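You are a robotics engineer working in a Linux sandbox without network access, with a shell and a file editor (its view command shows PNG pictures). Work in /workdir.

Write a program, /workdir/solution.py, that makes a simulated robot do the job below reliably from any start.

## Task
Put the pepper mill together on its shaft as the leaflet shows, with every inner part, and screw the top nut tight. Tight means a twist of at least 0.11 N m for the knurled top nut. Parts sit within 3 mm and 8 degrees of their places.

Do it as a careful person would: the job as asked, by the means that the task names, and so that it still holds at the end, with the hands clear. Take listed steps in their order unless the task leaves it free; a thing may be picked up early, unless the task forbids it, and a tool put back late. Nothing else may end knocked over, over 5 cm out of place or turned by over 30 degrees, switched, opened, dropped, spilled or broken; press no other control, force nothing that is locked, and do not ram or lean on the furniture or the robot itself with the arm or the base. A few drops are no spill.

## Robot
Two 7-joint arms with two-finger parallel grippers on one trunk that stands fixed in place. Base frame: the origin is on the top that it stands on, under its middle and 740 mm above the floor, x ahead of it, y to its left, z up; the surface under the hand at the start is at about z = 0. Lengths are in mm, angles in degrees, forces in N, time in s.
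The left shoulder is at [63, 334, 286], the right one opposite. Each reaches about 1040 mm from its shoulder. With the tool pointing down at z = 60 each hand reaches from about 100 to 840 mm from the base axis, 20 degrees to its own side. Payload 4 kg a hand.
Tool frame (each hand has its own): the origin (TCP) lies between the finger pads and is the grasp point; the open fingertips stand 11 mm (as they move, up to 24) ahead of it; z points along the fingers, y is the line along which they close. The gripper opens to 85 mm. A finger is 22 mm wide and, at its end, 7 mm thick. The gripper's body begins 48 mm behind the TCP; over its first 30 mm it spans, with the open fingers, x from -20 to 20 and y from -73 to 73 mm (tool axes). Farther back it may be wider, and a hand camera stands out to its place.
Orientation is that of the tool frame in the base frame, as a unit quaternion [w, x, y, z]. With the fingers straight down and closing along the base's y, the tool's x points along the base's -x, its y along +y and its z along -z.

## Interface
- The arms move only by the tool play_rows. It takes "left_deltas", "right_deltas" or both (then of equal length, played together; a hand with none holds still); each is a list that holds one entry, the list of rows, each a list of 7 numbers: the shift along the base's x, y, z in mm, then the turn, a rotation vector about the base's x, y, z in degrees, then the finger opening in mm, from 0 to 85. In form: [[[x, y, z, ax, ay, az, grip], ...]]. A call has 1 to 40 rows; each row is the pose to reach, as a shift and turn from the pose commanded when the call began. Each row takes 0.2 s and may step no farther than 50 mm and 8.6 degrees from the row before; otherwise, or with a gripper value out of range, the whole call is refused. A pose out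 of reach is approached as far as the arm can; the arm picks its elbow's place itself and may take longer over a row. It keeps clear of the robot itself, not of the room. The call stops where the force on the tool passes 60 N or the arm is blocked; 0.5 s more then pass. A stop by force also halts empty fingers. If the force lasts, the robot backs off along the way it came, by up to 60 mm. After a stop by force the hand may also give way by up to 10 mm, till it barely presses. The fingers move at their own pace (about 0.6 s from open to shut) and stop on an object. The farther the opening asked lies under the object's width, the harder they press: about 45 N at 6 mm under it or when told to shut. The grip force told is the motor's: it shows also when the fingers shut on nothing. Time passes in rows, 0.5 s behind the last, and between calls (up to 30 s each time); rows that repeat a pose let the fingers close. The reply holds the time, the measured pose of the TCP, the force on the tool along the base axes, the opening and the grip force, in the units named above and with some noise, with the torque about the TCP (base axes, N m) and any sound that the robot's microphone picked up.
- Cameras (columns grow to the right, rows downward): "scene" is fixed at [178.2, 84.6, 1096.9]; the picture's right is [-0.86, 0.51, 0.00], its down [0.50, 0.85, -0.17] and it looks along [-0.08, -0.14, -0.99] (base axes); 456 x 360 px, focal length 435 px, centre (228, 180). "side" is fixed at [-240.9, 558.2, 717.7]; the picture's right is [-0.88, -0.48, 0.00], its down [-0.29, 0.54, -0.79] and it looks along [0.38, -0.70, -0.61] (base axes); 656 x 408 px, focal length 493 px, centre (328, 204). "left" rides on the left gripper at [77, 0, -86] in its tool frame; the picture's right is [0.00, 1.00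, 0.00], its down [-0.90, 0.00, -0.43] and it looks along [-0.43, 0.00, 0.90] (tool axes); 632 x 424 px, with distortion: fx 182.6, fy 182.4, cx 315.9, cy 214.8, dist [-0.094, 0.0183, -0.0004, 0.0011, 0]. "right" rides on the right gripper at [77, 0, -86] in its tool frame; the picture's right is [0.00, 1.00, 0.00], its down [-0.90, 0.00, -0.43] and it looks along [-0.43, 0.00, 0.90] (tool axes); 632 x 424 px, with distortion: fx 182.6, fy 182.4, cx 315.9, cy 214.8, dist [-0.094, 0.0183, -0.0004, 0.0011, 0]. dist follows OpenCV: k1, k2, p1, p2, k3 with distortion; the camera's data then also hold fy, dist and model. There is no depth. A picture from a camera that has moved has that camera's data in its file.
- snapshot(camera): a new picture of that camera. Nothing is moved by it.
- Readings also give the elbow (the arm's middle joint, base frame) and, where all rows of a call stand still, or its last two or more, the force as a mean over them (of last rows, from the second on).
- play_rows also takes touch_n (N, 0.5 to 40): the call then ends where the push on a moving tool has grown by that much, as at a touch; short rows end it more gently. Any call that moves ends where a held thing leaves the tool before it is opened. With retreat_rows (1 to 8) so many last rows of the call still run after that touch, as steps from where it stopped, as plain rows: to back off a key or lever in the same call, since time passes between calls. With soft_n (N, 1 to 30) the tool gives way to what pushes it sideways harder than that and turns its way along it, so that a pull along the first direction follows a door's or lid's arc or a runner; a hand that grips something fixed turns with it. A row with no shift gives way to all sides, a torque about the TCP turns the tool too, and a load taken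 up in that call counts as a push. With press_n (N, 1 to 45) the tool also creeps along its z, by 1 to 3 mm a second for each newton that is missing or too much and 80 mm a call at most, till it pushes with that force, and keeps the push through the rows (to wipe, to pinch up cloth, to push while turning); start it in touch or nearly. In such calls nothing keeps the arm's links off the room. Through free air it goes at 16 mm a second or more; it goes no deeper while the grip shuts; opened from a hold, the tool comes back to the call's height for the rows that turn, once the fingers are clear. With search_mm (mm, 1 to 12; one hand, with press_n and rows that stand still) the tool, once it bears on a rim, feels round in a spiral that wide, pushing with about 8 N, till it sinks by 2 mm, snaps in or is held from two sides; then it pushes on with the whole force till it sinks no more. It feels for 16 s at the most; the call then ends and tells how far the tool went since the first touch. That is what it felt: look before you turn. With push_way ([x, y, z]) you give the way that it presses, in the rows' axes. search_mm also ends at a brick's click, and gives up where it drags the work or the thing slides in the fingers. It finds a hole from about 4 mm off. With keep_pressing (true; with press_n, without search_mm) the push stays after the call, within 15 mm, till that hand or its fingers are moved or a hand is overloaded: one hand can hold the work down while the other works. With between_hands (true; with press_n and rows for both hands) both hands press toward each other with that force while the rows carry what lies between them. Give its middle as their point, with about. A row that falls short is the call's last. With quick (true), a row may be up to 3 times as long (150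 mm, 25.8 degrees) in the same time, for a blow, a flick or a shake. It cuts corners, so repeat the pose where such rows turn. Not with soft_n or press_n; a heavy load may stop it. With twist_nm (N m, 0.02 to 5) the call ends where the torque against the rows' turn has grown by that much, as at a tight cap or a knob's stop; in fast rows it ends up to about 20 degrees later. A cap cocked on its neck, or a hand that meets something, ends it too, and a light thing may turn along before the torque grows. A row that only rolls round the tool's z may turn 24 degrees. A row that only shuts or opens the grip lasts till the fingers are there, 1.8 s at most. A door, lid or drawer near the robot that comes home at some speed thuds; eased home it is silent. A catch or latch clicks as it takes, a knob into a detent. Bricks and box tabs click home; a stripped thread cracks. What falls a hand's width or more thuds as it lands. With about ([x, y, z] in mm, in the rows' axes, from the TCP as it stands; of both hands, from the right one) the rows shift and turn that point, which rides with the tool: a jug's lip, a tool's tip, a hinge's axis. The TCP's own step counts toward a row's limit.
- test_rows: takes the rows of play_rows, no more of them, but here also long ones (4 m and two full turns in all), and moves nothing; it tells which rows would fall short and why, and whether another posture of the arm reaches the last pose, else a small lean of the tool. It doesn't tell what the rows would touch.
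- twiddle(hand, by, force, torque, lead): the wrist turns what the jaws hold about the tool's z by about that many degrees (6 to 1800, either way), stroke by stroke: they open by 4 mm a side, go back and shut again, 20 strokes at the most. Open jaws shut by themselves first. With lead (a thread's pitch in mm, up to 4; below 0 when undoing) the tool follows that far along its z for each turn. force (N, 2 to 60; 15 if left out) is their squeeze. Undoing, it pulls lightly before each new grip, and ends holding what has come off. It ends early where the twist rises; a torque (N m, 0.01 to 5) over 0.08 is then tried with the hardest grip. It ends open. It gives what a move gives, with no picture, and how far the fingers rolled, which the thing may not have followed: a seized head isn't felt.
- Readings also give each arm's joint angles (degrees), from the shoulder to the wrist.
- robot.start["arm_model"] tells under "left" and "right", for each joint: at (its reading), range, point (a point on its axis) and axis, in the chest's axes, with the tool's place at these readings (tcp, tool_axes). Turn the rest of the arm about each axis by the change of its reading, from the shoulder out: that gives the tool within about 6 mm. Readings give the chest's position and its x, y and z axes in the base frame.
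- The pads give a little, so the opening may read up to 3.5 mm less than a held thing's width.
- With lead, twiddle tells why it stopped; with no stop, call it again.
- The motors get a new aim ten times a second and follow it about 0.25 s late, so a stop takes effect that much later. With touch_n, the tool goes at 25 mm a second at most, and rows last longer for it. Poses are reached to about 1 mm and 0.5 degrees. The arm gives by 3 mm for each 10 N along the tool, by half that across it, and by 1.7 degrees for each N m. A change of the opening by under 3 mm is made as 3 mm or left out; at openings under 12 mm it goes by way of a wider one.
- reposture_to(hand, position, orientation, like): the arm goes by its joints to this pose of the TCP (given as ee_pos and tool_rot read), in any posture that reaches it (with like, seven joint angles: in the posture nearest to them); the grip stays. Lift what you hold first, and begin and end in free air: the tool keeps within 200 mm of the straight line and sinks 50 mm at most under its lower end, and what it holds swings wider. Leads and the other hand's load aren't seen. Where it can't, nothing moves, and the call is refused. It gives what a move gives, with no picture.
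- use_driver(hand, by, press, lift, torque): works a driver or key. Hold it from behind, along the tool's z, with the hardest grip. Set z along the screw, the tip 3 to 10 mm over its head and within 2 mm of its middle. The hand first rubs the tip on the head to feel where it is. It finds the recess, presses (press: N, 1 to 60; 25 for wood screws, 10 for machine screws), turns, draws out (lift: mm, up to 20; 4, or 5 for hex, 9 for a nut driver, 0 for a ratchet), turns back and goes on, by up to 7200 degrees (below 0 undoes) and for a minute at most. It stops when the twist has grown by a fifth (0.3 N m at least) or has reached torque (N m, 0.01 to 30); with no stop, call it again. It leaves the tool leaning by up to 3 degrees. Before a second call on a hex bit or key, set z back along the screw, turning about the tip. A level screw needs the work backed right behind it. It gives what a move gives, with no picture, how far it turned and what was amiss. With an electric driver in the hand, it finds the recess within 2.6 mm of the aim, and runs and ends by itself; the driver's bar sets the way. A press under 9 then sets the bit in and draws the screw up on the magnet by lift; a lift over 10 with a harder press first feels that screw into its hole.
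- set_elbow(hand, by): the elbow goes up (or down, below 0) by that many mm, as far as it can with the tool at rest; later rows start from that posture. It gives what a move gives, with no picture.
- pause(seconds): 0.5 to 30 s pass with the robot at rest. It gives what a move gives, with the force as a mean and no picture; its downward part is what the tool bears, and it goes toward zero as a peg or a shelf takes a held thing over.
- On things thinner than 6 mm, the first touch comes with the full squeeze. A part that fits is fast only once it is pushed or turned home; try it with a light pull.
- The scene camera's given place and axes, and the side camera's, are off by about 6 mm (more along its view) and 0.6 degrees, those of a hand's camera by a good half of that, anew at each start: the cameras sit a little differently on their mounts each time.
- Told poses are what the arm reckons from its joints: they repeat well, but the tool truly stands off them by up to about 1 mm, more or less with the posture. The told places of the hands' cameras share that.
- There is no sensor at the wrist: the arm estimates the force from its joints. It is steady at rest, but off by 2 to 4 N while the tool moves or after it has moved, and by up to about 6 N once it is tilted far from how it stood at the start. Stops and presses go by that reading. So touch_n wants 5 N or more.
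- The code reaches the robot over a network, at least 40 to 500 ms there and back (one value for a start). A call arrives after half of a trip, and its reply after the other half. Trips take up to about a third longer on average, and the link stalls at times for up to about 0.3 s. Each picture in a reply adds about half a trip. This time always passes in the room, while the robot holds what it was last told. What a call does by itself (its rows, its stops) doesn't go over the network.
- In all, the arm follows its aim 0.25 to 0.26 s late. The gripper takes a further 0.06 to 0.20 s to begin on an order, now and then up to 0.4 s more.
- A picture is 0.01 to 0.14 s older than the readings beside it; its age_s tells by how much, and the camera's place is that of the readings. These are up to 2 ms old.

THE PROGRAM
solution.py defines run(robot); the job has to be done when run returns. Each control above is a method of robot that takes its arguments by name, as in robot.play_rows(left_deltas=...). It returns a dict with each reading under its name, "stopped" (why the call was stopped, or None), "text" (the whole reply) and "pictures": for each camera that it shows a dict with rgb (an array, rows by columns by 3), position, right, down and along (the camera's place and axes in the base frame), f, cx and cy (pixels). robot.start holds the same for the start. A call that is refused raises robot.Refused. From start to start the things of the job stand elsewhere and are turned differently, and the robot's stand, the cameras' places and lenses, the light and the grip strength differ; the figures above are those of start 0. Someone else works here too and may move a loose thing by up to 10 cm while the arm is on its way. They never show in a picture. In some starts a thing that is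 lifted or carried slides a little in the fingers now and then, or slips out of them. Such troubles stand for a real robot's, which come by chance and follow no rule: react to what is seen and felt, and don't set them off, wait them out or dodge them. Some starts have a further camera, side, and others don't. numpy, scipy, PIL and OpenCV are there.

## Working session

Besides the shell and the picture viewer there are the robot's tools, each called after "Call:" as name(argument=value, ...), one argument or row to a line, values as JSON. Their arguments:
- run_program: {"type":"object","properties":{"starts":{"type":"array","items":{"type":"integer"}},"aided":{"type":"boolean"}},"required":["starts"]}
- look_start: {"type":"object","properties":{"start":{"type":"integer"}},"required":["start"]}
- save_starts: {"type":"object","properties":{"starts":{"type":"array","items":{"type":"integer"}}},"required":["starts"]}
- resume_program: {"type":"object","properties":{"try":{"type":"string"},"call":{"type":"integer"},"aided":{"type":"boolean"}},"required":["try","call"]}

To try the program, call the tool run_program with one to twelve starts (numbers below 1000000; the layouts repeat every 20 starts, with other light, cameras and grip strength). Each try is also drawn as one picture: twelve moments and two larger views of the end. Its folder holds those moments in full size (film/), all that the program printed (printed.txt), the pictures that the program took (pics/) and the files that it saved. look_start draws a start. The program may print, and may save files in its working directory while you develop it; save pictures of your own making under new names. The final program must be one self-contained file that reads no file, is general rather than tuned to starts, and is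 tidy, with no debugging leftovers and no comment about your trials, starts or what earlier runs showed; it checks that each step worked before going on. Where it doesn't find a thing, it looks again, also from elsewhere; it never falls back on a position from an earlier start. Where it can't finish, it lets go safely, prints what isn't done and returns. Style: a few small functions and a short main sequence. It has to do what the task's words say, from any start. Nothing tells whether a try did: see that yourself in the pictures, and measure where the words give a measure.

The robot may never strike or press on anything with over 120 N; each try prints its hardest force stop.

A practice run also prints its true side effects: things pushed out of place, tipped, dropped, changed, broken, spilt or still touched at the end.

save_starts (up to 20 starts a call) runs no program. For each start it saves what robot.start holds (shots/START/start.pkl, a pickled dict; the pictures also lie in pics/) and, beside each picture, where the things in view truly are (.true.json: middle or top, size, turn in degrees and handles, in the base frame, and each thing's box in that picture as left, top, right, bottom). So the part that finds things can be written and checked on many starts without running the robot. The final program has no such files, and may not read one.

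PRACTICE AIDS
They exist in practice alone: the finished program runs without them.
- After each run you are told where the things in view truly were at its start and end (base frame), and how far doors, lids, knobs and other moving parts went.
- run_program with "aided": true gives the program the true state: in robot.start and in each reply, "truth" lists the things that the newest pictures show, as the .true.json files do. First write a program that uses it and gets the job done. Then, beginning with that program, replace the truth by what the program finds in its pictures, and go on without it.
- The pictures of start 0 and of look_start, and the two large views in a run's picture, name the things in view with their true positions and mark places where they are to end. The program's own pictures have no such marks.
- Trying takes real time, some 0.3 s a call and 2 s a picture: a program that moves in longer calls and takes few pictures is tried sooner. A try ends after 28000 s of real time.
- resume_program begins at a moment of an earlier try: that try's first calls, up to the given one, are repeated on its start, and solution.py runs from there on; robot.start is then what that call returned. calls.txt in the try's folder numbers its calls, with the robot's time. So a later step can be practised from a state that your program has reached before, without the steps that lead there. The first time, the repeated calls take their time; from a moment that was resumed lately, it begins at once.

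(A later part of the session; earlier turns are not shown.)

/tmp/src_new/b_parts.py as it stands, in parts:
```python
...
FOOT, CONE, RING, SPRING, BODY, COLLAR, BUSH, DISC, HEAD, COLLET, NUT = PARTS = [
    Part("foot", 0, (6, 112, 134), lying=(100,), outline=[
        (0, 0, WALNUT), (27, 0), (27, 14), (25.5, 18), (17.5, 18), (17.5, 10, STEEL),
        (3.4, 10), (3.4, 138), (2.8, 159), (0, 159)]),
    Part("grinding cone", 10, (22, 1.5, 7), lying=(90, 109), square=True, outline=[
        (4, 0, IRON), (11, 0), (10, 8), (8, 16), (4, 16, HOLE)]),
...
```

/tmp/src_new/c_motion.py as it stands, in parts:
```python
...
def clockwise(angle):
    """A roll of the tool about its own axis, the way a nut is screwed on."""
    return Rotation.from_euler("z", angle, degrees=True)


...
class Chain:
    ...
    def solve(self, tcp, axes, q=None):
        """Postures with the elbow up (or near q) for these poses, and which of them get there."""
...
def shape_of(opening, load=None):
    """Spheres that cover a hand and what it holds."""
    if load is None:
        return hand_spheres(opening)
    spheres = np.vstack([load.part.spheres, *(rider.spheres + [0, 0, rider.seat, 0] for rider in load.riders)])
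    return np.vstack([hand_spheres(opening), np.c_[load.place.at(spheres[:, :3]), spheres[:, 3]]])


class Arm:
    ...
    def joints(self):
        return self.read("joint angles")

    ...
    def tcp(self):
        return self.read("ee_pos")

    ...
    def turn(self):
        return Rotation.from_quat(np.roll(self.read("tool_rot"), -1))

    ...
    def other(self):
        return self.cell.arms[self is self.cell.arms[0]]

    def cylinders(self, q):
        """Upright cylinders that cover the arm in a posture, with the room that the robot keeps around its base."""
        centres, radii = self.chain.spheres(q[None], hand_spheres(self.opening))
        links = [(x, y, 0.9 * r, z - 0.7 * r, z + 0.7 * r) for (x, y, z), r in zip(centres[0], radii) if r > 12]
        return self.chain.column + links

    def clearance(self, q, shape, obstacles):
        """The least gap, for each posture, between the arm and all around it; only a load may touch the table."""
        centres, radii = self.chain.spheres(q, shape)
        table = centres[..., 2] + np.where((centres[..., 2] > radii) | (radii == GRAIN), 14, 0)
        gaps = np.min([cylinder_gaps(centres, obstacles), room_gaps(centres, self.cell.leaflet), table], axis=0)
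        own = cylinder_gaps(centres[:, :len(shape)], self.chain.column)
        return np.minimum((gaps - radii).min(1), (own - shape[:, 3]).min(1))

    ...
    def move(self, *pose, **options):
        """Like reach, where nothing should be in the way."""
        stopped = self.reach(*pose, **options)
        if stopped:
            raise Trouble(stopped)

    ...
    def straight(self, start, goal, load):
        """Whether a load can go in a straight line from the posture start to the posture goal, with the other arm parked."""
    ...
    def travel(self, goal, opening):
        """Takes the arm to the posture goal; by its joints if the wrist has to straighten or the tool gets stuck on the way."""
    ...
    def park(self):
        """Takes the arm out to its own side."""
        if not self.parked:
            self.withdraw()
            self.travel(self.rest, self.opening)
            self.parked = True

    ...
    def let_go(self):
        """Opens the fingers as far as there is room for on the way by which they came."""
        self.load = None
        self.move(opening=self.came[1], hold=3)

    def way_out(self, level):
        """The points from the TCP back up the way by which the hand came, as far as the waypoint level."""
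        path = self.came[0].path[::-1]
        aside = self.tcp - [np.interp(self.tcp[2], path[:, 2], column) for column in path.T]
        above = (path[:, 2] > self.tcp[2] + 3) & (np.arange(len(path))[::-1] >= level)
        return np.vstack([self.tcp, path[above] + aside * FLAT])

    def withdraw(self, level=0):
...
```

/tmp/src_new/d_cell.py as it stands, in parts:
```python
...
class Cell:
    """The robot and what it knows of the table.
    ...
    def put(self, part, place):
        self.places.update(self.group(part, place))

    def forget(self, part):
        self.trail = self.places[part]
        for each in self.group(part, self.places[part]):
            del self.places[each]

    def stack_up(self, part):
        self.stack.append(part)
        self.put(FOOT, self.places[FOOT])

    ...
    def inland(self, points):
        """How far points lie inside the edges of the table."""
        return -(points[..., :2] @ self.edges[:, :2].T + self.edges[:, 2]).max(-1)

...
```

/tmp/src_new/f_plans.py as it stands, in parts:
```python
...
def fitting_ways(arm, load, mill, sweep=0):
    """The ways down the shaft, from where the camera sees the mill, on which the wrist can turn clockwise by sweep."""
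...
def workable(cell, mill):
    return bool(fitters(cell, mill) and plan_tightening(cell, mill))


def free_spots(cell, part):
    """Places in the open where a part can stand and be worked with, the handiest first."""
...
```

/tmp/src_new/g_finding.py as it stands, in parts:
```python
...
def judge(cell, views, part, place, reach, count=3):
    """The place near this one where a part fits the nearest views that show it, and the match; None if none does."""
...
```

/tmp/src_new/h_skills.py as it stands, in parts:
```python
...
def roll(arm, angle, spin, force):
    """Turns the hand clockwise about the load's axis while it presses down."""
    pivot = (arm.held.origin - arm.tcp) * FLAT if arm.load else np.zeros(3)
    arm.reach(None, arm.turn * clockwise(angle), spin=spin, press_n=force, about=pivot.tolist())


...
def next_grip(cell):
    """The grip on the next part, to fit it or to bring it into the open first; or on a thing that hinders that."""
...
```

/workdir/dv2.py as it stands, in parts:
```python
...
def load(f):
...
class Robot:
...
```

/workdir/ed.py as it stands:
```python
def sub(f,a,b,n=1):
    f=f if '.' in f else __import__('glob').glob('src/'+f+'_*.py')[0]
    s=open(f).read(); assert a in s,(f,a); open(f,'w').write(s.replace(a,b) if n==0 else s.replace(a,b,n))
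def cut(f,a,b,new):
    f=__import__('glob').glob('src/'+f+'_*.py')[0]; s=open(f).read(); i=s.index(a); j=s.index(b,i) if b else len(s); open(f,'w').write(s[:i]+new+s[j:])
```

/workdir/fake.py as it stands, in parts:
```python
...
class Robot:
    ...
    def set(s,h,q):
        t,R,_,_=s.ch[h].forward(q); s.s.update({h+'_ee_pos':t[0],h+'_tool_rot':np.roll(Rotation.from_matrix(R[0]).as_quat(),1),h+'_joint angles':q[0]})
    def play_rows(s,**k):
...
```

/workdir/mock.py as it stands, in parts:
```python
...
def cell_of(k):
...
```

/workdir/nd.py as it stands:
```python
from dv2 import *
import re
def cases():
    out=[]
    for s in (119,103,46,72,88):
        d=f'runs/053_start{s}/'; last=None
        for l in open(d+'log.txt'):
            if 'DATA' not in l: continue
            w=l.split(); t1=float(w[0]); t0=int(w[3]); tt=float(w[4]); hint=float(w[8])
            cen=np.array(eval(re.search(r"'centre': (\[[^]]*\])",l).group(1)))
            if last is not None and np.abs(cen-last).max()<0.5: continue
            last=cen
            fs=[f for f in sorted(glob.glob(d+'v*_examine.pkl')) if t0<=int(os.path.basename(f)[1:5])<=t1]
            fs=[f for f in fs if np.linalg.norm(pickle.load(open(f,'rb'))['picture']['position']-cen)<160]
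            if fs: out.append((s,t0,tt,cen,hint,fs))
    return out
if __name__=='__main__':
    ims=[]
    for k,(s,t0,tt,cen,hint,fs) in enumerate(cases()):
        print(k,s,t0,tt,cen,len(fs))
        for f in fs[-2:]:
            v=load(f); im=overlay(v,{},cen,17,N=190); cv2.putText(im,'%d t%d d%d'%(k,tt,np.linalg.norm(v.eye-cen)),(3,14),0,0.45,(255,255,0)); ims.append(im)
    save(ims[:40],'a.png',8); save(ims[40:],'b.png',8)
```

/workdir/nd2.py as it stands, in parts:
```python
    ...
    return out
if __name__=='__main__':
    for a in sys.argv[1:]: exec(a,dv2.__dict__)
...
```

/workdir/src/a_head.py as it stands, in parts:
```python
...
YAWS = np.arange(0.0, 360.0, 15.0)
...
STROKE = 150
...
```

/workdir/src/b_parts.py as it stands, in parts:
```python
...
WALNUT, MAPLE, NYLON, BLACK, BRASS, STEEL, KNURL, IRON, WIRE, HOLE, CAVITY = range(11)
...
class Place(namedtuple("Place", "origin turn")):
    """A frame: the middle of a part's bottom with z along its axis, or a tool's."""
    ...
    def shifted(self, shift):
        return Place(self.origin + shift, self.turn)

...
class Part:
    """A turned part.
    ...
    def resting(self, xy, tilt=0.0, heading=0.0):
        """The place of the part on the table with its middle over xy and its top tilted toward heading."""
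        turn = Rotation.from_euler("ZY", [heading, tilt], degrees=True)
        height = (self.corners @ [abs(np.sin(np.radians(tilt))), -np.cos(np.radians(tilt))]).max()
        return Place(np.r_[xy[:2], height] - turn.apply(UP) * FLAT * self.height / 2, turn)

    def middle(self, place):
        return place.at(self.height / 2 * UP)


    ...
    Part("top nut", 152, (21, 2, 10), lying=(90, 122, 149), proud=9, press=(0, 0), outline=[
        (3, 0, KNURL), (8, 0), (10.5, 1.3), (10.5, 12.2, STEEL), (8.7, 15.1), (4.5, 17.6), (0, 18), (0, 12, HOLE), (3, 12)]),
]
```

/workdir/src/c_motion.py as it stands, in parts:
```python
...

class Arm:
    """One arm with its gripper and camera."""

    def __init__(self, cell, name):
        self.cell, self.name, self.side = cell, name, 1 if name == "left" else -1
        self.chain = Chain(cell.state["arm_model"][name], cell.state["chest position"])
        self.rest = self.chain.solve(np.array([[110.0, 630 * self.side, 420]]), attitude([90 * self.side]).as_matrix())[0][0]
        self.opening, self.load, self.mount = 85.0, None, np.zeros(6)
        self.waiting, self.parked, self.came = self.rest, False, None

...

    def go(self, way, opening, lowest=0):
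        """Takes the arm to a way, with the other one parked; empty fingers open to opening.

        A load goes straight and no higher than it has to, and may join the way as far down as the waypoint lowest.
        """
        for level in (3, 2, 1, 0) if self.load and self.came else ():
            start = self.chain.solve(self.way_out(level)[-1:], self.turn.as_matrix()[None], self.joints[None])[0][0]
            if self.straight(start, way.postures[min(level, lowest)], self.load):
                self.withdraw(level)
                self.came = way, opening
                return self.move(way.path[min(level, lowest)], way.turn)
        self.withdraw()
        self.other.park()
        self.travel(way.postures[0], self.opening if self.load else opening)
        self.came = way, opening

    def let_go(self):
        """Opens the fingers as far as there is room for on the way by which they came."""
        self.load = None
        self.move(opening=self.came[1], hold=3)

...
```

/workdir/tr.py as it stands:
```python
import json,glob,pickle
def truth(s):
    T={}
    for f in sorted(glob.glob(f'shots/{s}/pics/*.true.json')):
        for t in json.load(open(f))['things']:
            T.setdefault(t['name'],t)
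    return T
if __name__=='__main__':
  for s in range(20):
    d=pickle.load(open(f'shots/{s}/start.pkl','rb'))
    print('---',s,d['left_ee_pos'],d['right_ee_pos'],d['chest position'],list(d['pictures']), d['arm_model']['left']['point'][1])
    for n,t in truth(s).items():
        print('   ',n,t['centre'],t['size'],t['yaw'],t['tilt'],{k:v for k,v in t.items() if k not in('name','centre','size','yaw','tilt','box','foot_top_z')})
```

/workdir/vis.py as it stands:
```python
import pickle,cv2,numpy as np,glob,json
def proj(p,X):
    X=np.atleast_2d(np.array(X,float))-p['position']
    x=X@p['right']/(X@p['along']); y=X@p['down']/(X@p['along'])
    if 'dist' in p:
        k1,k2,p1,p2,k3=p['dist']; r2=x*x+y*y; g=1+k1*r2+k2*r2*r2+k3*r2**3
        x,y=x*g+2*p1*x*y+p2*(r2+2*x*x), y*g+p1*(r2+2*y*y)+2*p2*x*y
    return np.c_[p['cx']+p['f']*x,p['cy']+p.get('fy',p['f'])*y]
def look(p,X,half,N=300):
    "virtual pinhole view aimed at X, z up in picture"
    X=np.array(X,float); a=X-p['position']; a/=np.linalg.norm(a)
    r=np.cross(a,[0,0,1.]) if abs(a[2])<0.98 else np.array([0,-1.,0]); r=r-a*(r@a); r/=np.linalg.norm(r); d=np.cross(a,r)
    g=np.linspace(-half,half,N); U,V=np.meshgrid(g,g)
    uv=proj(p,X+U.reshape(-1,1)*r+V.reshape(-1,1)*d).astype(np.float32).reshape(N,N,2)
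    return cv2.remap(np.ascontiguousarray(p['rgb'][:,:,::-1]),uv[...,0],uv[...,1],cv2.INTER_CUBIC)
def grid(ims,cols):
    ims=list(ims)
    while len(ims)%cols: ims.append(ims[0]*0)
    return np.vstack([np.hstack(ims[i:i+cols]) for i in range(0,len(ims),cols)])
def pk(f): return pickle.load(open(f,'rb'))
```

View /workdir/a.png

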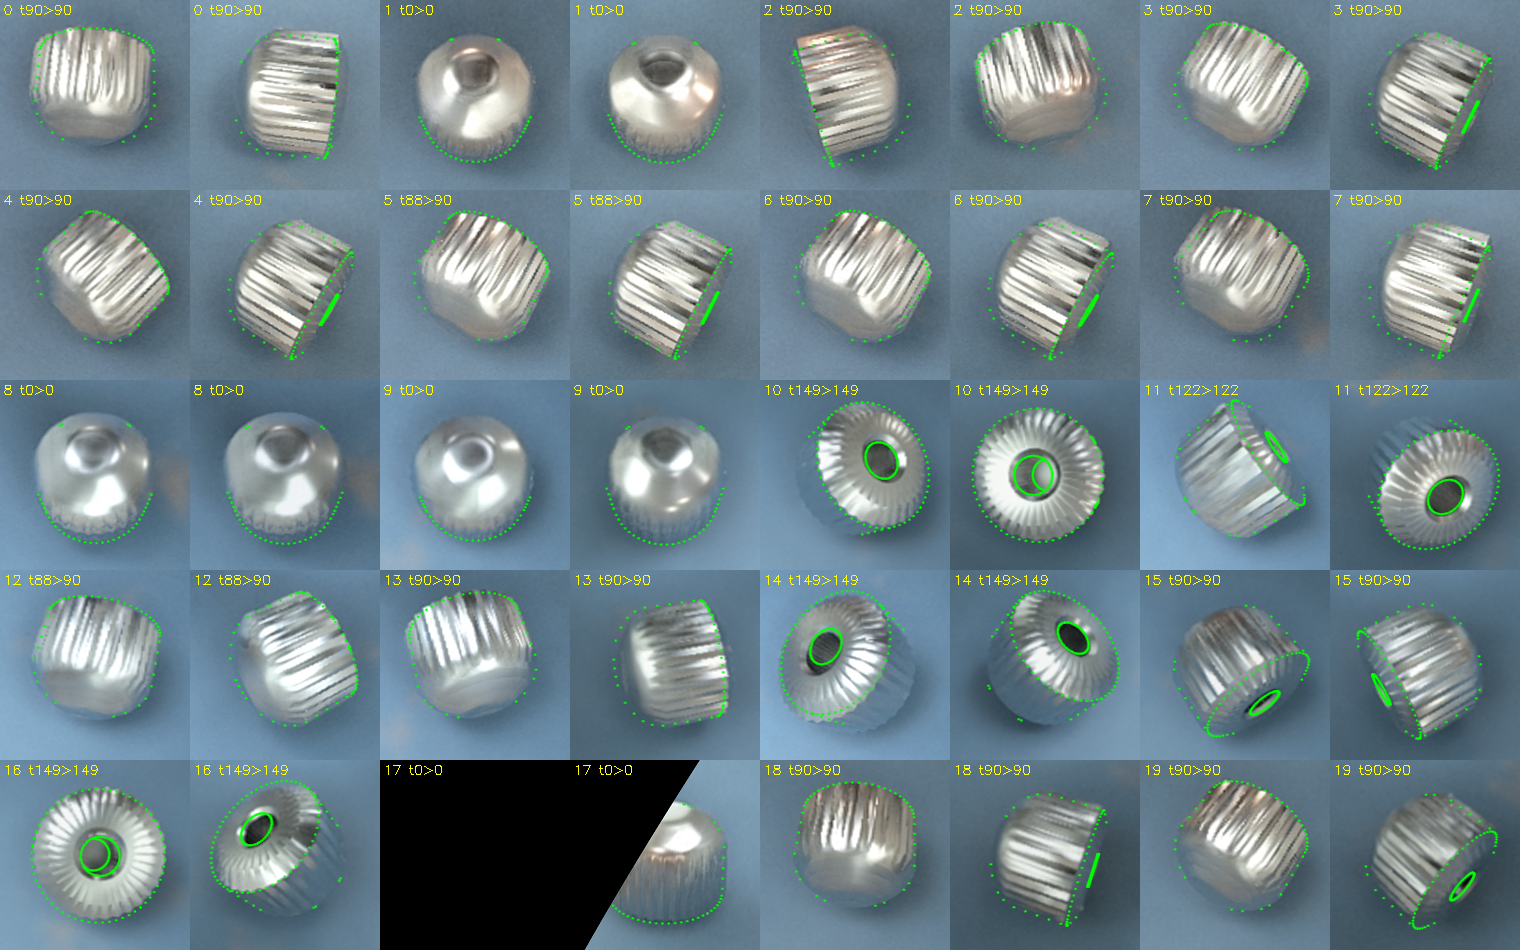

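```bash
cd /workdir && cat > nd5.py <<'EOF'
from dv2 import *
import dv2
cell=Cell(Robot(119))
base=[(3, 0, KNURL), (8, 0), (10.5, 1.3)]; end=[(0, 18), (0, 12, HOLE), (3, 12)]
V={'old':[(3,0,STEEL),(8,0),(10.5,1.3),(10.3,13.8),(4.5,17.3)]+end,
   'new':base+[(10.5,12.2,STEEL),(8.7,15.1),(4.5,17.6)]+end,
   'oldrib':base+[(10.3,13.8,STEEL),(4.5,17.3)]+end,
   'mid':base+[(10.4,13.0,STEEL),(7.5,15.9),(4.5,17.4)]+end}
P={k:Part('top nut',152,(21,2,10),outline=o) for k,o in V.items()}
fs=[f for r in ('04[0-5]','03[5-9]') for t in ('approach','sweep') for f in sorted(glob.glob(f'runs/{r}_*/v*_{t}.pkl'))]
print(len(fs)); R={}
rng=np.random.default_rng(0)
for f in fs:
    d=pickle.load(open(f,'rb')); t=[t for t in d['truth'] or [] if t['name'].endswith('top nut')]
    if not t or t[0]['tilt']>1 or t[0]['centre'][2]>10: continue
    cen=np.array(t[0]['centre']); far=np.linalg.norm(d['picture']['position']-cen)
    if far>400 or (far>200 and rng.random()>0.25): continue
    v=load(f); key='sweep' if 'sweep' in f else 'near' if far<200 else 'high'
    if v.d['held']: continue
    for k,p in P.items():
        pl,m=judge(cell,[v],p,p.resting(cen+[1,1,0]),6 if key!='sweep' else 12)
        if m: R.setdefault((key,k),[]).append((np.linalg.norm((pl.origin-cen)[:2]),m.quality))
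for k,a in sorted(R.items()):
    a=np.array(a); print(k,len(a),'err',np.percentile(a[:,0],[50,90,100]),'q',np.percentile(a[:,1],[0,10,50]))
EOF
time OMP_NUM_THREADS=1 python3 nd5.py
```

```text
1757
('high', 'mid') 87 err [ 1.55  2.46 11.57] q [-1.23  1.56  1.95]
('high', 'new') 87 err [ 1.38  2.52 11.32] q [-1.22  1.62  1.94]
('high', 'old') 87 err [ 1.07  2.07 10.71] q [-1.93  1.7   2.06]
('high', 'oldrib') 87 err [ 1.13  2.04 13.34] q [-1.87  1.7   2.08]
('near', 'mid') 94 err [1.46 2.73 4.8 ] q [-1.21  1.69  2.01]
('near', 'new') 93 err [1.15 2.56 4.71] q [-1.17  1.64  1.98]
('near', 'old') 94 err [1.02 2.14 4.06] q [-1.51  1.64  1.88]
('near', 'oldrib') 94 err [1.07 2.19 3.92] q [-1.47  1.68  1.93]
('sweep', 'mid') 58 err [ 3.46  7.74 14.22] q [1.34 1.54 1.94]
('sweep', 'new') 58 err [ 3.5   7.84 14.26] q [1.38 1.63 1.91]
('sweep', 'old') 58 err [ 3.69  7.36 13.42] q [1.46 1.65 2.04]
('sweep', 'oldrib') 58 err [ 3.74  7.44 13.52] q [1.47 1.65 2.05]
real	0m20.104s
user	0m18.210s
sys	0m1.024s
```

```bash
cd /workdir && python3 - <<'EOF'
from ed import *
sub('b','(10.5, 12.2, STEEL), (8.7, 15.1), (4.5, 17.6), (0, 18)','(10.3, 13.8, STEEL), (4.5, 17.3), (0, 18)')
EOF
time OMP_NUM_THREADS=1 python3 nd2.py | cut -c1-100
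```

```text
0 90.0 hint -60.0 -> 90 297 q 3.29 {0: 0.69, 180: 0.29, 90: 1.0, 122: 0.78, 149: 0.44} 
1 0.0 hint -109.0 -> 0 0 q 2.16 {0: 1.0, 180: 0.53, 90: 0.65, 122: 0.61, 149: 0.62} 
2 90.0 hint 60.0 -> 90 52 q 2.66 {0: 0.74, 180: 0.38, 90: 1.0, 122: 0.73, 149: 0.54} 
3 90.0 hint -90.0 -> 90 265 q 3.16 {0: 0.75, 180: 0.3, 90: 1.0, 122: 0.77, 149: 0.53} 
4 90.0 hint -90.0 -> 90 265 q 3.25 {0: 0.71, 180: 0.33, 90: 1.0, 122: 0.77, 149: 0.5} 
5 88.0 hint -90.0 -> 90 271 q 3.24 {0: 0.68, 180: 0.33, 90: 1.0, 122: 0.73, 149: 0.48} 
6 90.0 hint -90.0 -> 90 269 q 3.24 {0: 0.69, 180: 0.38, 90: 1.0, 122: 0.73, 149: 0.47} 
7 90.0 hint -75.0 -> 90 280 q 2.99 {0: 0.69, 180: 0.32, 90: 1.0, 122: 0.83, 149: 0.47} 
8 0.0 hint 0.0 -> 0 0 q 2.51 {0: 1.0, 180: 0.64, 90: 0.66, 122: 0.75, 149: 0.72} 
9 0.0 hint 120.0 -> 0 0 q 2.20 {0: 1.0, 180: 0.48, 90: 0.76, 122: 0.66, 149: 0.67} 
10 149.0 hint 15.0 -> 149 200 q 2.59 {0: 0.65, 180: 0.9, 90: 0.31, 122: 0.53, 149: 1.0} 
11 122.0 hint -165.0 -> 122 252 q 2.68 {0: 0.71, 180: 0.4, 90: 0.81, 122: 1.0, 149: 0.72} 
12 88.0 hint -105.0 -> 90 288 q 3.40 {0: 0.73, 180: 0.45, 90: 1.0, 122: 0.83, 149: 0.59} 
13 90.0 hint -105.0 -> 90 343 q 3.26 {0: 0.68, 180: 0.47, 90: 1.0, 122: 0.84, 149: 0.59} 
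14 149.0 hint 15.0 -> 149 40 q 1.96 {0: 0.58, 180: 0.53, 90: 0.43, 122: 0.52, 149: 1.0} 
15 90.0 hint -165.0 -> 90 165 q 3.20 {0: 0.64, 180: 0.23, 90: 1.0, 122: 0.82, 149: 0.47} 
16 149.0 hint 150.0 -> 149 131 q 2.59 {0: 0.57, 180: 0.81, 90: 0.34, 122: 0.68, 149: 1.0} 
17 0.0 hint 0.0 -> 0 0 q 0.00 {0: 1.0, 180: 1.0, 90: 1.0, 122: 1.0, 149: 1.0} 
18 90.0 hint -60.0 -> 90 292 q 2.80 {0: 0.66, 180: 0.3, 90: 1.0, 122: 0.75, 149: 0.45} 
19 90.0 hint -90.0 -> 90 271 q 3.02 {0: 0.69, 180: 0.34, 90: 1.0, 122: 0.76, 149: 0.45} 
20 0.0 hint 152.0 -> 0 0 q 1.82 {0: 1.0, 180: 0.39, 90: 0.68, 122: 0.63, 149: 0.46} 
21 180.0 hint -60.0 -> 180 0 q 2.15 {0: 0.59, 180: 1.0, 90: 0.15, 122: 0.37, 149: 0.8} 
22 90.0 hint -165.0 -> 90 192 q 2.88 {0: 0.6, 180: 0.23, 90: 1.0, 122: 0.76, 149: 0.48} 
23 90.0 hint 105.0 -> 90 103 q 2.62 {0: 0.51, 180: 0.2, 90: 1.0, 122: 0.71, 149: 0.47} 
24 90.0 hint -60.0 -> 90 280 q 3.03 {0: 0.71, 180: 0.27, 90: 1.0, 122: 0.83, 149: 0.44} 
25 88.0 hint 150.0 -> 90 145 q 2.94 {0: 0.53, 180: 0.02, 90: 1.0, 122: 0.69, 149: 0.4} 
26 149.0 hint -121.0 -> 149 195 q 2.48 {0: 0.71, 180: 0.89, 90: 0.3, 122: 0.3, 149: 1.0} 
27 180.0 hint -49.0 -> 180 0 q 2.53 {0: 0.7, 180: 1.0, 90: 0.25, 122: 0.33, 149: 0.76} 
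28 149.0 hint 59.0 -> 149 63 q 2.20 {0: 0.78, 180: 0.68, 90: 0.46, 122: 0.53, 149: 1.0} 
29 90.0 hint 150.0 -> 90 109 q 3.22 {0: 0.61, 180: 0.25, 90: 1.0, 122: 0.75, 149: 0.45} 
30 90.0 hint 90.0 -> 90 91 q 2.97 {0: 0.62, 180: 0.26, 90: 1.0, 122: 0.76, 149: 0.45} 
31 90.0 hint 120.0 -> 90 120 q 2.93 {0: 0.65, 180: 0.26, 90: 1.0, 122: 0.74, 149: 0.47} 
32 90.0 hint 120.0 -> 90 300 q 2.89 {0: 0.67, 180: 0.28, 90: 1.0, 122: 0.76, 149: 0.47} 
33 90.0 hint 121.0 -> 90 57 q 3.15 {0: 0.6, 180: 0.19, 90: 1.0, 122: 0.73, 149: 0.45} 
bad 0
real	0m53.493s
user	1m35.068s
sys	0m0.804s
```

```bash
cd /workdir && python3 - <<'EOF'
from ed import *
sub('b','(10.3, 13.8, STEEL), (4.5, 17.3), (0, 18)','(10.5, 12.2, STEEL), (8.7, 15.1), (4.5, 17.6), (0, 18)')
EOF
cat slips.py; timeout 500 python3 slips.py; cat plan20.py mock.py | head -120
```

```text
import re,glob,numpy as np
for d in sorted(glob.glob('runs/0[2-5]*_start*')):
    try: L=[l for l in open(d+'/log.txt').read().split('\n') if 'reposture' not in l]
    except: continue
    if d[5:8] in('038','039'): continue
    for i,l in enumerate(L):
        m=re.search(r'TROUBLE in (\w+) : the (.*) slipped',l)
        if m:
            nm=m[2].split()[-1]
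            tk=[x for x in L[:i] if ' take ' in x and 'TROUBLE' not in x][-1:]; g=[x for x in L[:i] if 'grasp' in x][-1:]
            how=[x.split('carry')[1] for x in L[max(0,i-6):i] if 'carry' in x]
            s=[x for x in L[i:i+4] if 'search' in x][:1]; f=[x for x in L[i:i+40] if f'[{nm} true' in x and ('found' in x or 'examine' in x)][:1] or [x for x in L[-14:] if f'[{nm} true' in x]
            try:
                tr=np.array(re.search(r'\] \[(.*?)\]',s[0])[1].split(),float); mm=re.search(nm+r' true \[(.*?)\] z\S+ tilt (\d+)',f[0]); to=np.array(mm[1].split(),float)
                at=np.array(re.search(r'at \[(.*?)\]',tk[0])[1].split(),float)
                print(d[5:],nm,'dt %.1f'%(float(l.split()[0])-float(g[0].split()[0])),'from pick %.0f'%np.hypot(*(tr-at)[:2]),'z %.0f'%tr[2],'went %.0f'%np.hypot(*(to-tr)[:2]),'FLOOR' if to[2]<-50 else '','tilt',mm[2],how[-1:],'old' if 'old' in f[0] else '')
            except Exception as e: print(d[5:],nm,'?')
020_start1 ring dt 1.9 from pick 0 z 0 went 1  tilt 0 [] 
020_start1 spring dt 4.0 from pick 101 z 0 went 433  tilt 89 [] 
020_start7 collet dt 6.0 from pick 291 z 0 went 27  tilt 0 [] 
022_start23 collet ?
023_start24 collet dt 7.3 from pick 86 z 215 went 164  tilt 0 [] 
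024_start1 cone dt 1.8 from pick 17 z 108 went 49  tilt 0 [] 
024_start1 body dt 1.8 from pick 1 z 98 went 384 FLOOR tilt 92 [] 
024_start7 ring dt 2.4 from pick 1 z 134 went 51  tilt 180 [] 
024_start7 ring dt 5.5 from pick 131 z 207 went 55  tilt 180 [] 
024_start7 bush dt 1.7 from pick 17 z 90 went 52  tilt 0 [] 
031_start23 disc dt 7.6 from pick 115 z 52 went 4  tilt 90 [] 
032_start14 collar dt 2.8 from pick 1 z 163 went 7  tilt 0 [] 
032_start14 head dt 4.1 from pick 145 z 194 went 124  tilt 0 [] 
032_start8 cone dt 1.4 from pick 50 z 78 went 12  tilt 0 [] 
033_start11 nut dt 5.9 from pick 291 z 185 went 298  tilt 90 [] 
033_start17 disc dt 2.0 from pick 2 z 111 went 4  tilt 0 [] 
033_start17 disc dt 4.2 from pick 23 z 190 went 4  tilt 180 [] 
033_start8 collar dt 4.1 from pick 73 z 199 went 52  tilt 180 [] 
034_start40 collar dt 4.1 from pick 57 z 204 went 19  tilt 0 [] 
034_start43 ring dt 2.3 from pick 0 z 156 went 8  tilt 0 [] 
034_start43 collar dt 5.3 from pick 142 z 189 went 141  tilt 0 [] old
034_start44 collet dt 4.8 from pick 51 z 192 went 51  tilt 0 [] old
034_start44 collet dt 2.8 from pick 35 z 195 went 3  tilt 180 [] 
034_start44 collet dt 11.4 from pick 301 z 294 went 300  tilt 180 [] old
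034_start50 ring dt 4.8 from pick 122 z 199 went 50  tilt 180 [] 
034_start50 ring dt 2.0 from pick 18 z 148 went 27  tilt 180 [] 
034_start50 collet dt 5.1 from pick 190 z 201 went 45  tilt 180 [] 
034_start53 bush dt 5.3 from pick 185 z 188 went 186  tilt 0 [] old
034_start53 bush dt 5.0 from pick 88 z 186 went 138  tilt 0 [] old
036_start43 spring dt 1.3 from pick 29 z 28 went 11  tilt 0 [' from level 3'] 
036_start44 ring dt 4.0 from pick 85 z 144 went 28  tilt 0 [' from level 3'] 
036_start44 head dt 5.8 from pick 365 z 175 went 422  tilt 180 [' from level 2'] 
037_start44 collet dt 2.0 from pick 1 z 40 went 3  tilt 0 [' from level 3'] 
037_start72 ring dt 3.0 from pick 0 z 156 went 9  tilt 0 [' from level 0'] 
040_start81 cone dt 5.3 from pick 121 z 76 went 52  tilt 0 [' from level 2'] 
040_start81 ring dt 6.9 from pick 169 z 194 went 170  tilt 0 [' from level 1'] old
040_start81 spring dt 4.9 from pick 117 z 75 went 66  tilt 90 [' from level 2'] 
040_start81 body dt 5.5 from pick 57 z 152 went 272  tilt 92 [' from level 2'] 
040_start81 head dt 4.6 from pick 49 z 49 went 31  tilt 0 [' from level 3'] 
040_start82 foot dt 5.3 from pick 219 z 52 went 88  tilt 19 [' from level 3'] 
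040_start82 cone dt 5.6 from pick 92 z 172 went 65  tilt 180 [' from level 3'] 
040_start87 body dt 5.4 from pick 159 z 124 went 71  tilt 0 [' from level 3'] 
040_start87 disc dt 8.1 from pick 116 z 194 went 115  tilt 0 [' by route'] old
040_start87 disc dt 17.6 from pick 82 z 212 went 124  tilt 0 [' by route'] 
040_start87 head dt 6.3 from pick 112 z 191 went 1122 FLOOR tilt 0 [' from level 0'] 
040_start89 ring dt 6.0 from pick 167 z 178 went 56  tilt 0 [' from level 1'] 
040_start89 body dt 5.0 from pick 95 z 150 went 127  tilt 92 [' from level 3'] 
040_start89 collar dt 7.2 from pick 280 z 188 went 80  tilt 0 [' from level 1'] 
040_start89 bush dt 5.1 from pick 147 z 124 went 116  tilt 180 [' from level 3'] 
040_start89 collet dt 6.0 from pick 170 z 172 went 170  tilt 0 [' from level 1'] old
040_start90 cone dt 5.9 from pick 208 z 159 went 27  tilt 90 [' from level 3'] 
040_start90 ring dt 5.5 from pick 233 z 80 went 66  tilt 0 [' from level 2'] 
040_start90 body dt 6.8 from pick 403 z 176 went 329  tilt 94 [' from level 3'] 
040_start90 foot dt 7.1 from pick 269 z 140 went 82  tilt 99 [' by route'] 
040_start90 collet dt 4.4 from pick 93 z 76 went 93  tilt 0 [' from level 2'] old
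040_start91 spring dt 5.7 from pick 78 z 187 went 103  tilt 0 [' from level 0'] 
040_start91 body dt 5.8 from pick 222 z 128 went 79  tilt 0 [' from level 3'] 
040_start91 head dt 6.6 from pick 163 z 171 went 62  tilt 0 [' from level 1'] 
042_start92 ring dt 4.8 from pick 78 z 191 went 45  tilt 0 [' from level 0'] 
042_start96 body dt 2.4 from pick 1 z 69 went 78  tilt 92 [' from level 2'] 
042_start99 bush dt 3.4 from pick 245 z 52 went 57  tilt 180 [' from level 3'] 
053_start119 nut dt 1.5 from pick 46 z 82 went 55  tilt 90 [' from level 0'] old
053_start88 nut dt 20.1 from pick 17 z 120 went 79  tilt 149 [' by route'] 
053_start88 nut dt 8.4 from pick 145 z 69 went 27  tilt 90 [' from level 2'] 
from mock import *
for k in map(int,sys.argv[1:]):
    c=cell_of(k); out=[]
    try:
        if not workable(c,c.mill):
            g=plan_shift(c,FOOT); s=free_spots(c,FOOT)[0]; c.put(FOOT,FOOT.resting(s)); out.append('FOOT%.0f'%g.way.score)
        for p in PARTS[1:]:
            if c.places[p].origin[0]>-390:
                g=next_grip(c); out.append('%s%s%.0f'%(p.name.split()[-1][:5],'' if g.load.goal is None else '*',g.way.score))
            c.stack_up(p)
    except Trouble as e: out.append(str(e))
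    print(k,*out,flush=True)
from dv2 import *
from tr import truth
def cell_of(k):
    c=Cell(Robot(k)); T=list(truth(k).values()); c.leaflet=None
    for t in T:
        if t['name']=='leaflet':
            R=Rotation.from_euler('z',t['yaw']+90,degrees=True); c.leaflet=Place(np.r_[t['centre'][:2],0]-R.apply([96,0,0]),R)
        for part in PARTS:
            if t['name'].split()[-1]==part.name.split()[-1] and abs(t['centre'][1])<480: c.places[part]=part.resting(np.array(t['centre'],float))
    if c.leaflet is None:
        R=Rotation.from_euler('z',175,degrees=True); c.leaflet=Place(np.array([-255,90,0])-R.apply([96,0,0]),R)
    for p in PARTS: c.places.setdefault(p,p.resting([-400,-400.]))
    c.edges=np.array([[1.,0,-300],[-1,0,-450]] if k%20==16 else [[1.,0,-700],[-1,0,-50]])
    for a in c.arms: c.state[a.name+'_joint angles']=a.rest
    return c
```

```bash
cd /workdir && python3 - <<'EOF'
from ed import *
cut('c','    def go(self, way, opening, lowest=0):','    def let_go(self):','''    def low_course(self, way, lowest):
        """How far back up its way a load is lifted, and the two points through which it then goes to a new way; or None.

        It keeps as low as it can for as long as it can, and may join the way as far down as the waypoint lowest.
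        """
        courses, shape = [], shape_of(self.load.width, self.load)
        obstacles = self.cell.obstacles(self.cell.carried) + self.other.cylinders(self.other.rest)
        for level in (3, 2, 1, 0):
            first, last, goal = self.way_out(level)[-1], way.path[min(level, lowest)], way.postures[min(level, lowest)]
            start = self.chain.solve(first[None], self.turn.as_matrix()[None], self.joints[None])[0][0]
            vias = np.vstack([last, np.r_[last[:2], first[2]] + DETOURS])
            postures, reached = self.chain.solve(vias, way.turn.as_matrix()[None], np.tile(goal, (len(vias), 1)))
            free = reached & (self.clearance(postures, shape, obstacles) > 18) & (self.cell.inland(vias) > 60)
            risks = sum(np.hypot(*(vias - end)[:, :2].T) * (vias[:, 2] + end[2] - 2 * self.tcp[2] + 20) for end in (first, last))
            courses += [(risks[k], level, [vias[k], last], [start, postures[k], goal]) for k in np.flatnonzero(free)]
        for _, level, points, (start, via, goal) in sorted(courses, key=lambda course: course[0]):
            if self.straight(start, via, self.load) and self.straight(via, goal, self.load):
                return level, points

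    def go(self, way, opening, lowest=0):
        """Takes the arm to a way, with the other one parked; empty fingers open to opening."""
        if course := self.load and self.came and self.low_course(way, lowest):
            self.withdraw(course[0])
            self.came = way, opening
            return self.move(course[1], way.turn)
        self.withdraw()
        self.other.park()
        self.travel(way.postures[0], self.opening if self.load else opening)
        self.came = way, opening

''')
sub('c','''class Arm:
''','''DETOURS = np.array([(r * np.cos(a), r * np.sin(a), 0) for r in (50, 90, 150, 240) for a in np.radians(YAWS[::2])])


class Arm:
''')
EOF
cat > lc.py <<'EOF'
from mock import *
from multiprocessing import Pool
def one(k):
    c=cell_of(k); out=[]
    if not workable(c,c.mill):
        s=free_spots(c,FOOT)[0]; c.put(FOOT,FOOT.resting(s))
    for p in PARTS[1:]:
        while c.places[p].origin[0]>-390:
            g=next_grip(c); a=g.way.arm; part=g.load.part; pl=c.places[part]
            c.state[a.name+'_joint angles']=g.way.postures[-1]; c.state[a.name+'_ee_pos']=g.way.path[-1]; c.state[a.name+'_tool_rot']=np.roll(g.way.turn.as_quat(),1)
            a.came=(g.way,50); c.forget(part); a.load=g.load
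            if part is NUT and not g.onward:
                t=g.way.turn*clockwise(90); c.state[a.name+'_tool_rot']=np.roll(t.as_quat(),1); c.state[a.name+'_joint angles']=g.way.postures[-1]+[0,0,0,0,0,0,90*a.side]
            way,low=(g.onward,3) if g.onward else (fitting_ways(a,a.load,c.mill,STROKE if p.square or p is NUT else 0)[0],0)
            def area(P): P=np.array(P); return (np.hypot(*np.diff(P,axis=0)[:,:2].T)*((P[1:,2]+P[:-1,2])/2-a.tcp[2])).sum()/1000
            old=None
            for level in (3,2,1,0):
                f=a.way_out(level)[-1]; st=a.chain.solve(f[None],a.turn.as_matrix()[None],a.joints[None])[0][0]
                if a.straight(st,way.postures[min(level,low)],a.load): old=(level,area([f,way.path[min(level,low)]])); break
            t0=time.process_time(); n=a.low_course(way,low); dt=time.process_time()-t0
            new=n and (n[0],area([a.way_out(n[0])[-1],*n[1]]),np.hypot(*(n[1][0]-n[1][1])[:2]))
            out.append((k,part.name.split()[-1]+('*' if g.onward else ''),old,new,dt,np.hypot(*(way.path[0]-a.tcp)[:2]),np.abs(way.postures[0]-a.joints).round()))
            a.load=a.came=None; c.state[a.name+'_joint angles']=a.rest
            if not g.onward: break
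            c.put(part,part.resting(part.middle(Place(way.path[-1],way.turn)@g.load.place))); c.shifted.add(part)
        c.stack_up(p)
    return out
if __name__=='__main__':
    R=[r for o in Pool(2).map(one,range(20),1) for r in o]
    print(len(R),'old levels',Counter(r[2] and r[2][0] for r in R),'new',Counter(r[3] and r[3][0] for r in R))
    A=lambda r,i: r[i][1] if r[i] else r[5]*0.25
    print('area old %.1f new %.1f'%tuple(np.mean([A(r,i) for r in R]) for i in (2,3)),'cpu',np.percentile([r[4] for r in R],[50,90,100]),'via r',Counter(round(r[3][2]) for r in R if r[3]))
    for r in R:
        if not r[3] or r[3][0]<2: print(r[0],r[1],r[2] and r[2][0],r[3] and r[3][0],'dist %.0f'%r[5],r[6])
EOF
time OMP_NUM_THREADS=1 python3 lc.py
```

```text
251 old levels Counter({3: 122, 1: 46, 0: 35, None: 27, 2: 21}) new Counter({3: 127, 2: 48, 1: 36, 0: 22, None: 18})
area old 29.0 new 23.5 cpu [0.15 0.59 2.44] via r Counter({90: 92, 50: 64, 0: 44, 150: 29, 240: 4})
0 body* None None dist 423 [19. 55.  0. 74.  2.  6. 52.]
1 nut 0 0 dist 168 [ 13.  29.   1.  16.   1.  13. 192.]
2 cone 0 1 dist 63 [ 3. 18.  0. 24.  1. 42. 41.]
2 collar* 0 1 dist 151 [12. 39.  0. 27. 20.  5. 67.]
2 collar 0 0 dist 126 [20. 26.  0.  8.  1. 34. 21.]
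2 disc 1 1 dist 193 [25. 25.  0.  0.  1. 26. 20.]
2 head 1 1 dist 107 [ 1. 14.  0. 33.  1. 47. 15.]
2 collet 0 0 dist 113 [11. 30.  0.  3.  1. 28. 11.]
2 nut None None dist 357 [12. 56.  0. 62.  1.  6. 63.]
3 ring None None dist 504 [71. 43.  0. 28.  1. 15. 12.]
3 bush 0 0 dist 106 [ 8. 20.  0.  5.  0. 15.  8.]
3 disc 1 1 dist 145 [24. 31.  0.  5.  1. 36. 10.]
4 cone 1 1 dist 302 [53. 43.  0. 11.  0. 32. 52.]
4 spring 1 1 dist 208 [32. 40.  0.  6.  1. 34. 32.]
4 bush 0 0 dist 168 [14.  2.  0. 39.  0. 41.  0.]
4 collet 1 1 dist 221 [41. 36.  0.  1.  1. 37. 27.]
4 nut 1 1 dist 227 [37. 40.  0.  6.  1. 34. 38.]
5 head* 0 1 dist 381 [62. 23.  0. 21. 28. 22. 63.]
6 body 0 0 dist 189 [23.  3.  0. 42.  0. 45. 21.]
6 head* 0 0 dist 377 [ 26.  48.   4.  57.  60.   8. 234.]
6 head 0 0 dist 119 [ 9. 12.  0. 32.  1. 44. 35.]
6 collet None None dist 277 [30. 33.  0. 17.  1. 16. 15.]
7 cone 1 1 dist 376 [11. 60.  0. 56.  0.  4. 64.]
7 disc None None dist 116 [11. 24.  1.  4.  1. 20. 85.]
7 head None None dist 140 [ 3. 30.  0. 19.  0. 11. 27.]
8 cone* 1 1 dist 430 [46. 33.  1.  8. 76. 13. 45.]
8 cone 1 1 dist 205 [23.  8.  1. 34.  1. 42. 67.]
8 bush 0 0 dist 107 [ 1. 26.  0. 13.  0. 13. 31.]
8 collet None None dist 121 [13. 12.  0. 19.  0. 30.  2.]
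8 nut* 0 1 dist 287 [ 5. 14.  0. 40. 24. 44. 36.]
9 head None None dist 311 [ 1. 52.  0. 57.  0.  5. 31.]
9 collet 1 1 dist 252 [24. 39.  0. 22.  1. 17. 35.]
9 nut 1 1 dist 217 [ 14.  40.   0.  22.   1.  18. 150.]
10 ring* None None dist 260 [17. 40.  0. 36.  0.  4. 46.]
11 cone 0 0 dist 133 [  0.  34.   1.  11.   1.  22. 119.]
11 ring 1 1 dist 82 [ 3. 31.  0.  1.  0. 32. 57.]
11 collet 1 1 dist 115 [ 5. 31.  0.  7.  1. 23. 39.]
11 nut 0 0 dist 133 [  0.  34.   0.  11.   0.  22. 134.]
12 cone None None dist 105 [ 2. 27.  1. 10.  1. 17. 91.]
12 body* None None dist 237 [ 1. 38.  0. 41.  1.  3. 45.]
13 head None None dist 341 [33. 42.  0. 34.  1.  8. 13.]
13 collet 1 1 dist 176 [19. 17.  0.  9.  0. 26.  5.]
13 nut 1 1 dist 129 [19. 29.  1.  4.  1. 33. 24.]
14 spring* 1 1 dist 170 [ 6.  7.  0. 33. 31. 46. 25.]
14 spring 0 1 dist 94 [ 4. 33.  0.  0.  0. 32. 26.]
14 collar None None dist 234 [12. 40.  0. 42.  0.  2. 12.]
14 bush None None dist 335 [26. 46.  0. 42.  1.  4. 11.]
14 disc 1 1 dist 108 [ 6. 12.  0. 31.  1. 43. 37.]
14 nut 1 1 dist 237 [ 15.  42.   0.  26.   1.  17. 149.]
15 cone 0 0 dist 117 [ 3. 35.  0.  5.  0. 30. 33.]
15 disc* 0 1 dist 186 [34. 23.  0.  1.  3. 18. 15.]
15 head* 0 1 dist 349 [38. 32.  2. 17. 29. 51. 45.]
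15 head 1 1 dist 100 [ 6. 13.  0. 31.  1. 43.  5.]
15 nut None None dist 294 [15. 48.  1. 40.  1.  8. 46.]
16 cone* None 0 dist 277 [49. 11.  1. 46. 68. 41. 58.]
16 cone 0 0 dist 123 [  3.  34.   1.   8.   1.  26. 116.]
16 ring* None None dist 379 [39.  7.  0. 54. 22. 49. 48.]
16 disc None None dist 223 [ 44.  24.   0.  24.   2.  48. 103.]
16 head 1 1 dist 160 [19. 31.  0.  4.  0. 28. 40.]
16 collet* 0 0 dist 444 [23. 65.  0. 80.  3.  9. 27.]
16 collet 0 0 dist 115 [ 8. 31.  0.  5.  0. 26.  8.]
16 nut 0 0 dist 132 [ 3. 34.  1. 10.  1. 24. 19.]
17 cone 0 1 dist 93 [10. 28.  1.  2.  1. 29. 69.]
17 spring 0 0 dist 124 [17. 24.  0.  5.  1. 30. 27.]
17 collar 0 0 dist 136 [17. 26.  0.  2.  1. 27. 27.]
17 nut* 1 1 dist 66 [ 1. 16.  0. 25.  1. 41. 46.]
17 nut 1 1 dist 69 [  7.  21.   0.  24.   0.  45. 113.]
18 cone 0 0 dist 124 [15. 17.  0. 10.  1. 28.  0.]
18 ring 0 0 dist 130 [23. 26.  0. 12.  1. 38. 21.]
18 spring 1 1 dist 88 [ 9. 19.  0.  5.  0. 24. 24.]
18 head 0 0 dist 151 [25. 27.  0.  9.  1. 36. 18.]
19 cone* 0 1 dist 163 [20. 23.  0.  1. 12. 26. 10.]
19 collar 1 1 dist 94 [ 9. 16.  0. 27.  1. 43. 35.]
19 disc 1 1 dist 178 [22. 21.  0.  6.  1. 27. 22.]
19 collet 1 1 dist 69 [ 3. 15.  0. 25.  1. 40.  2.]
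19 nut None None dist 398 [18. 61.  0. 77.  1. 16. 72.]
real	2m34.237s
user	4m52.679s
sys	0m7.639s
```

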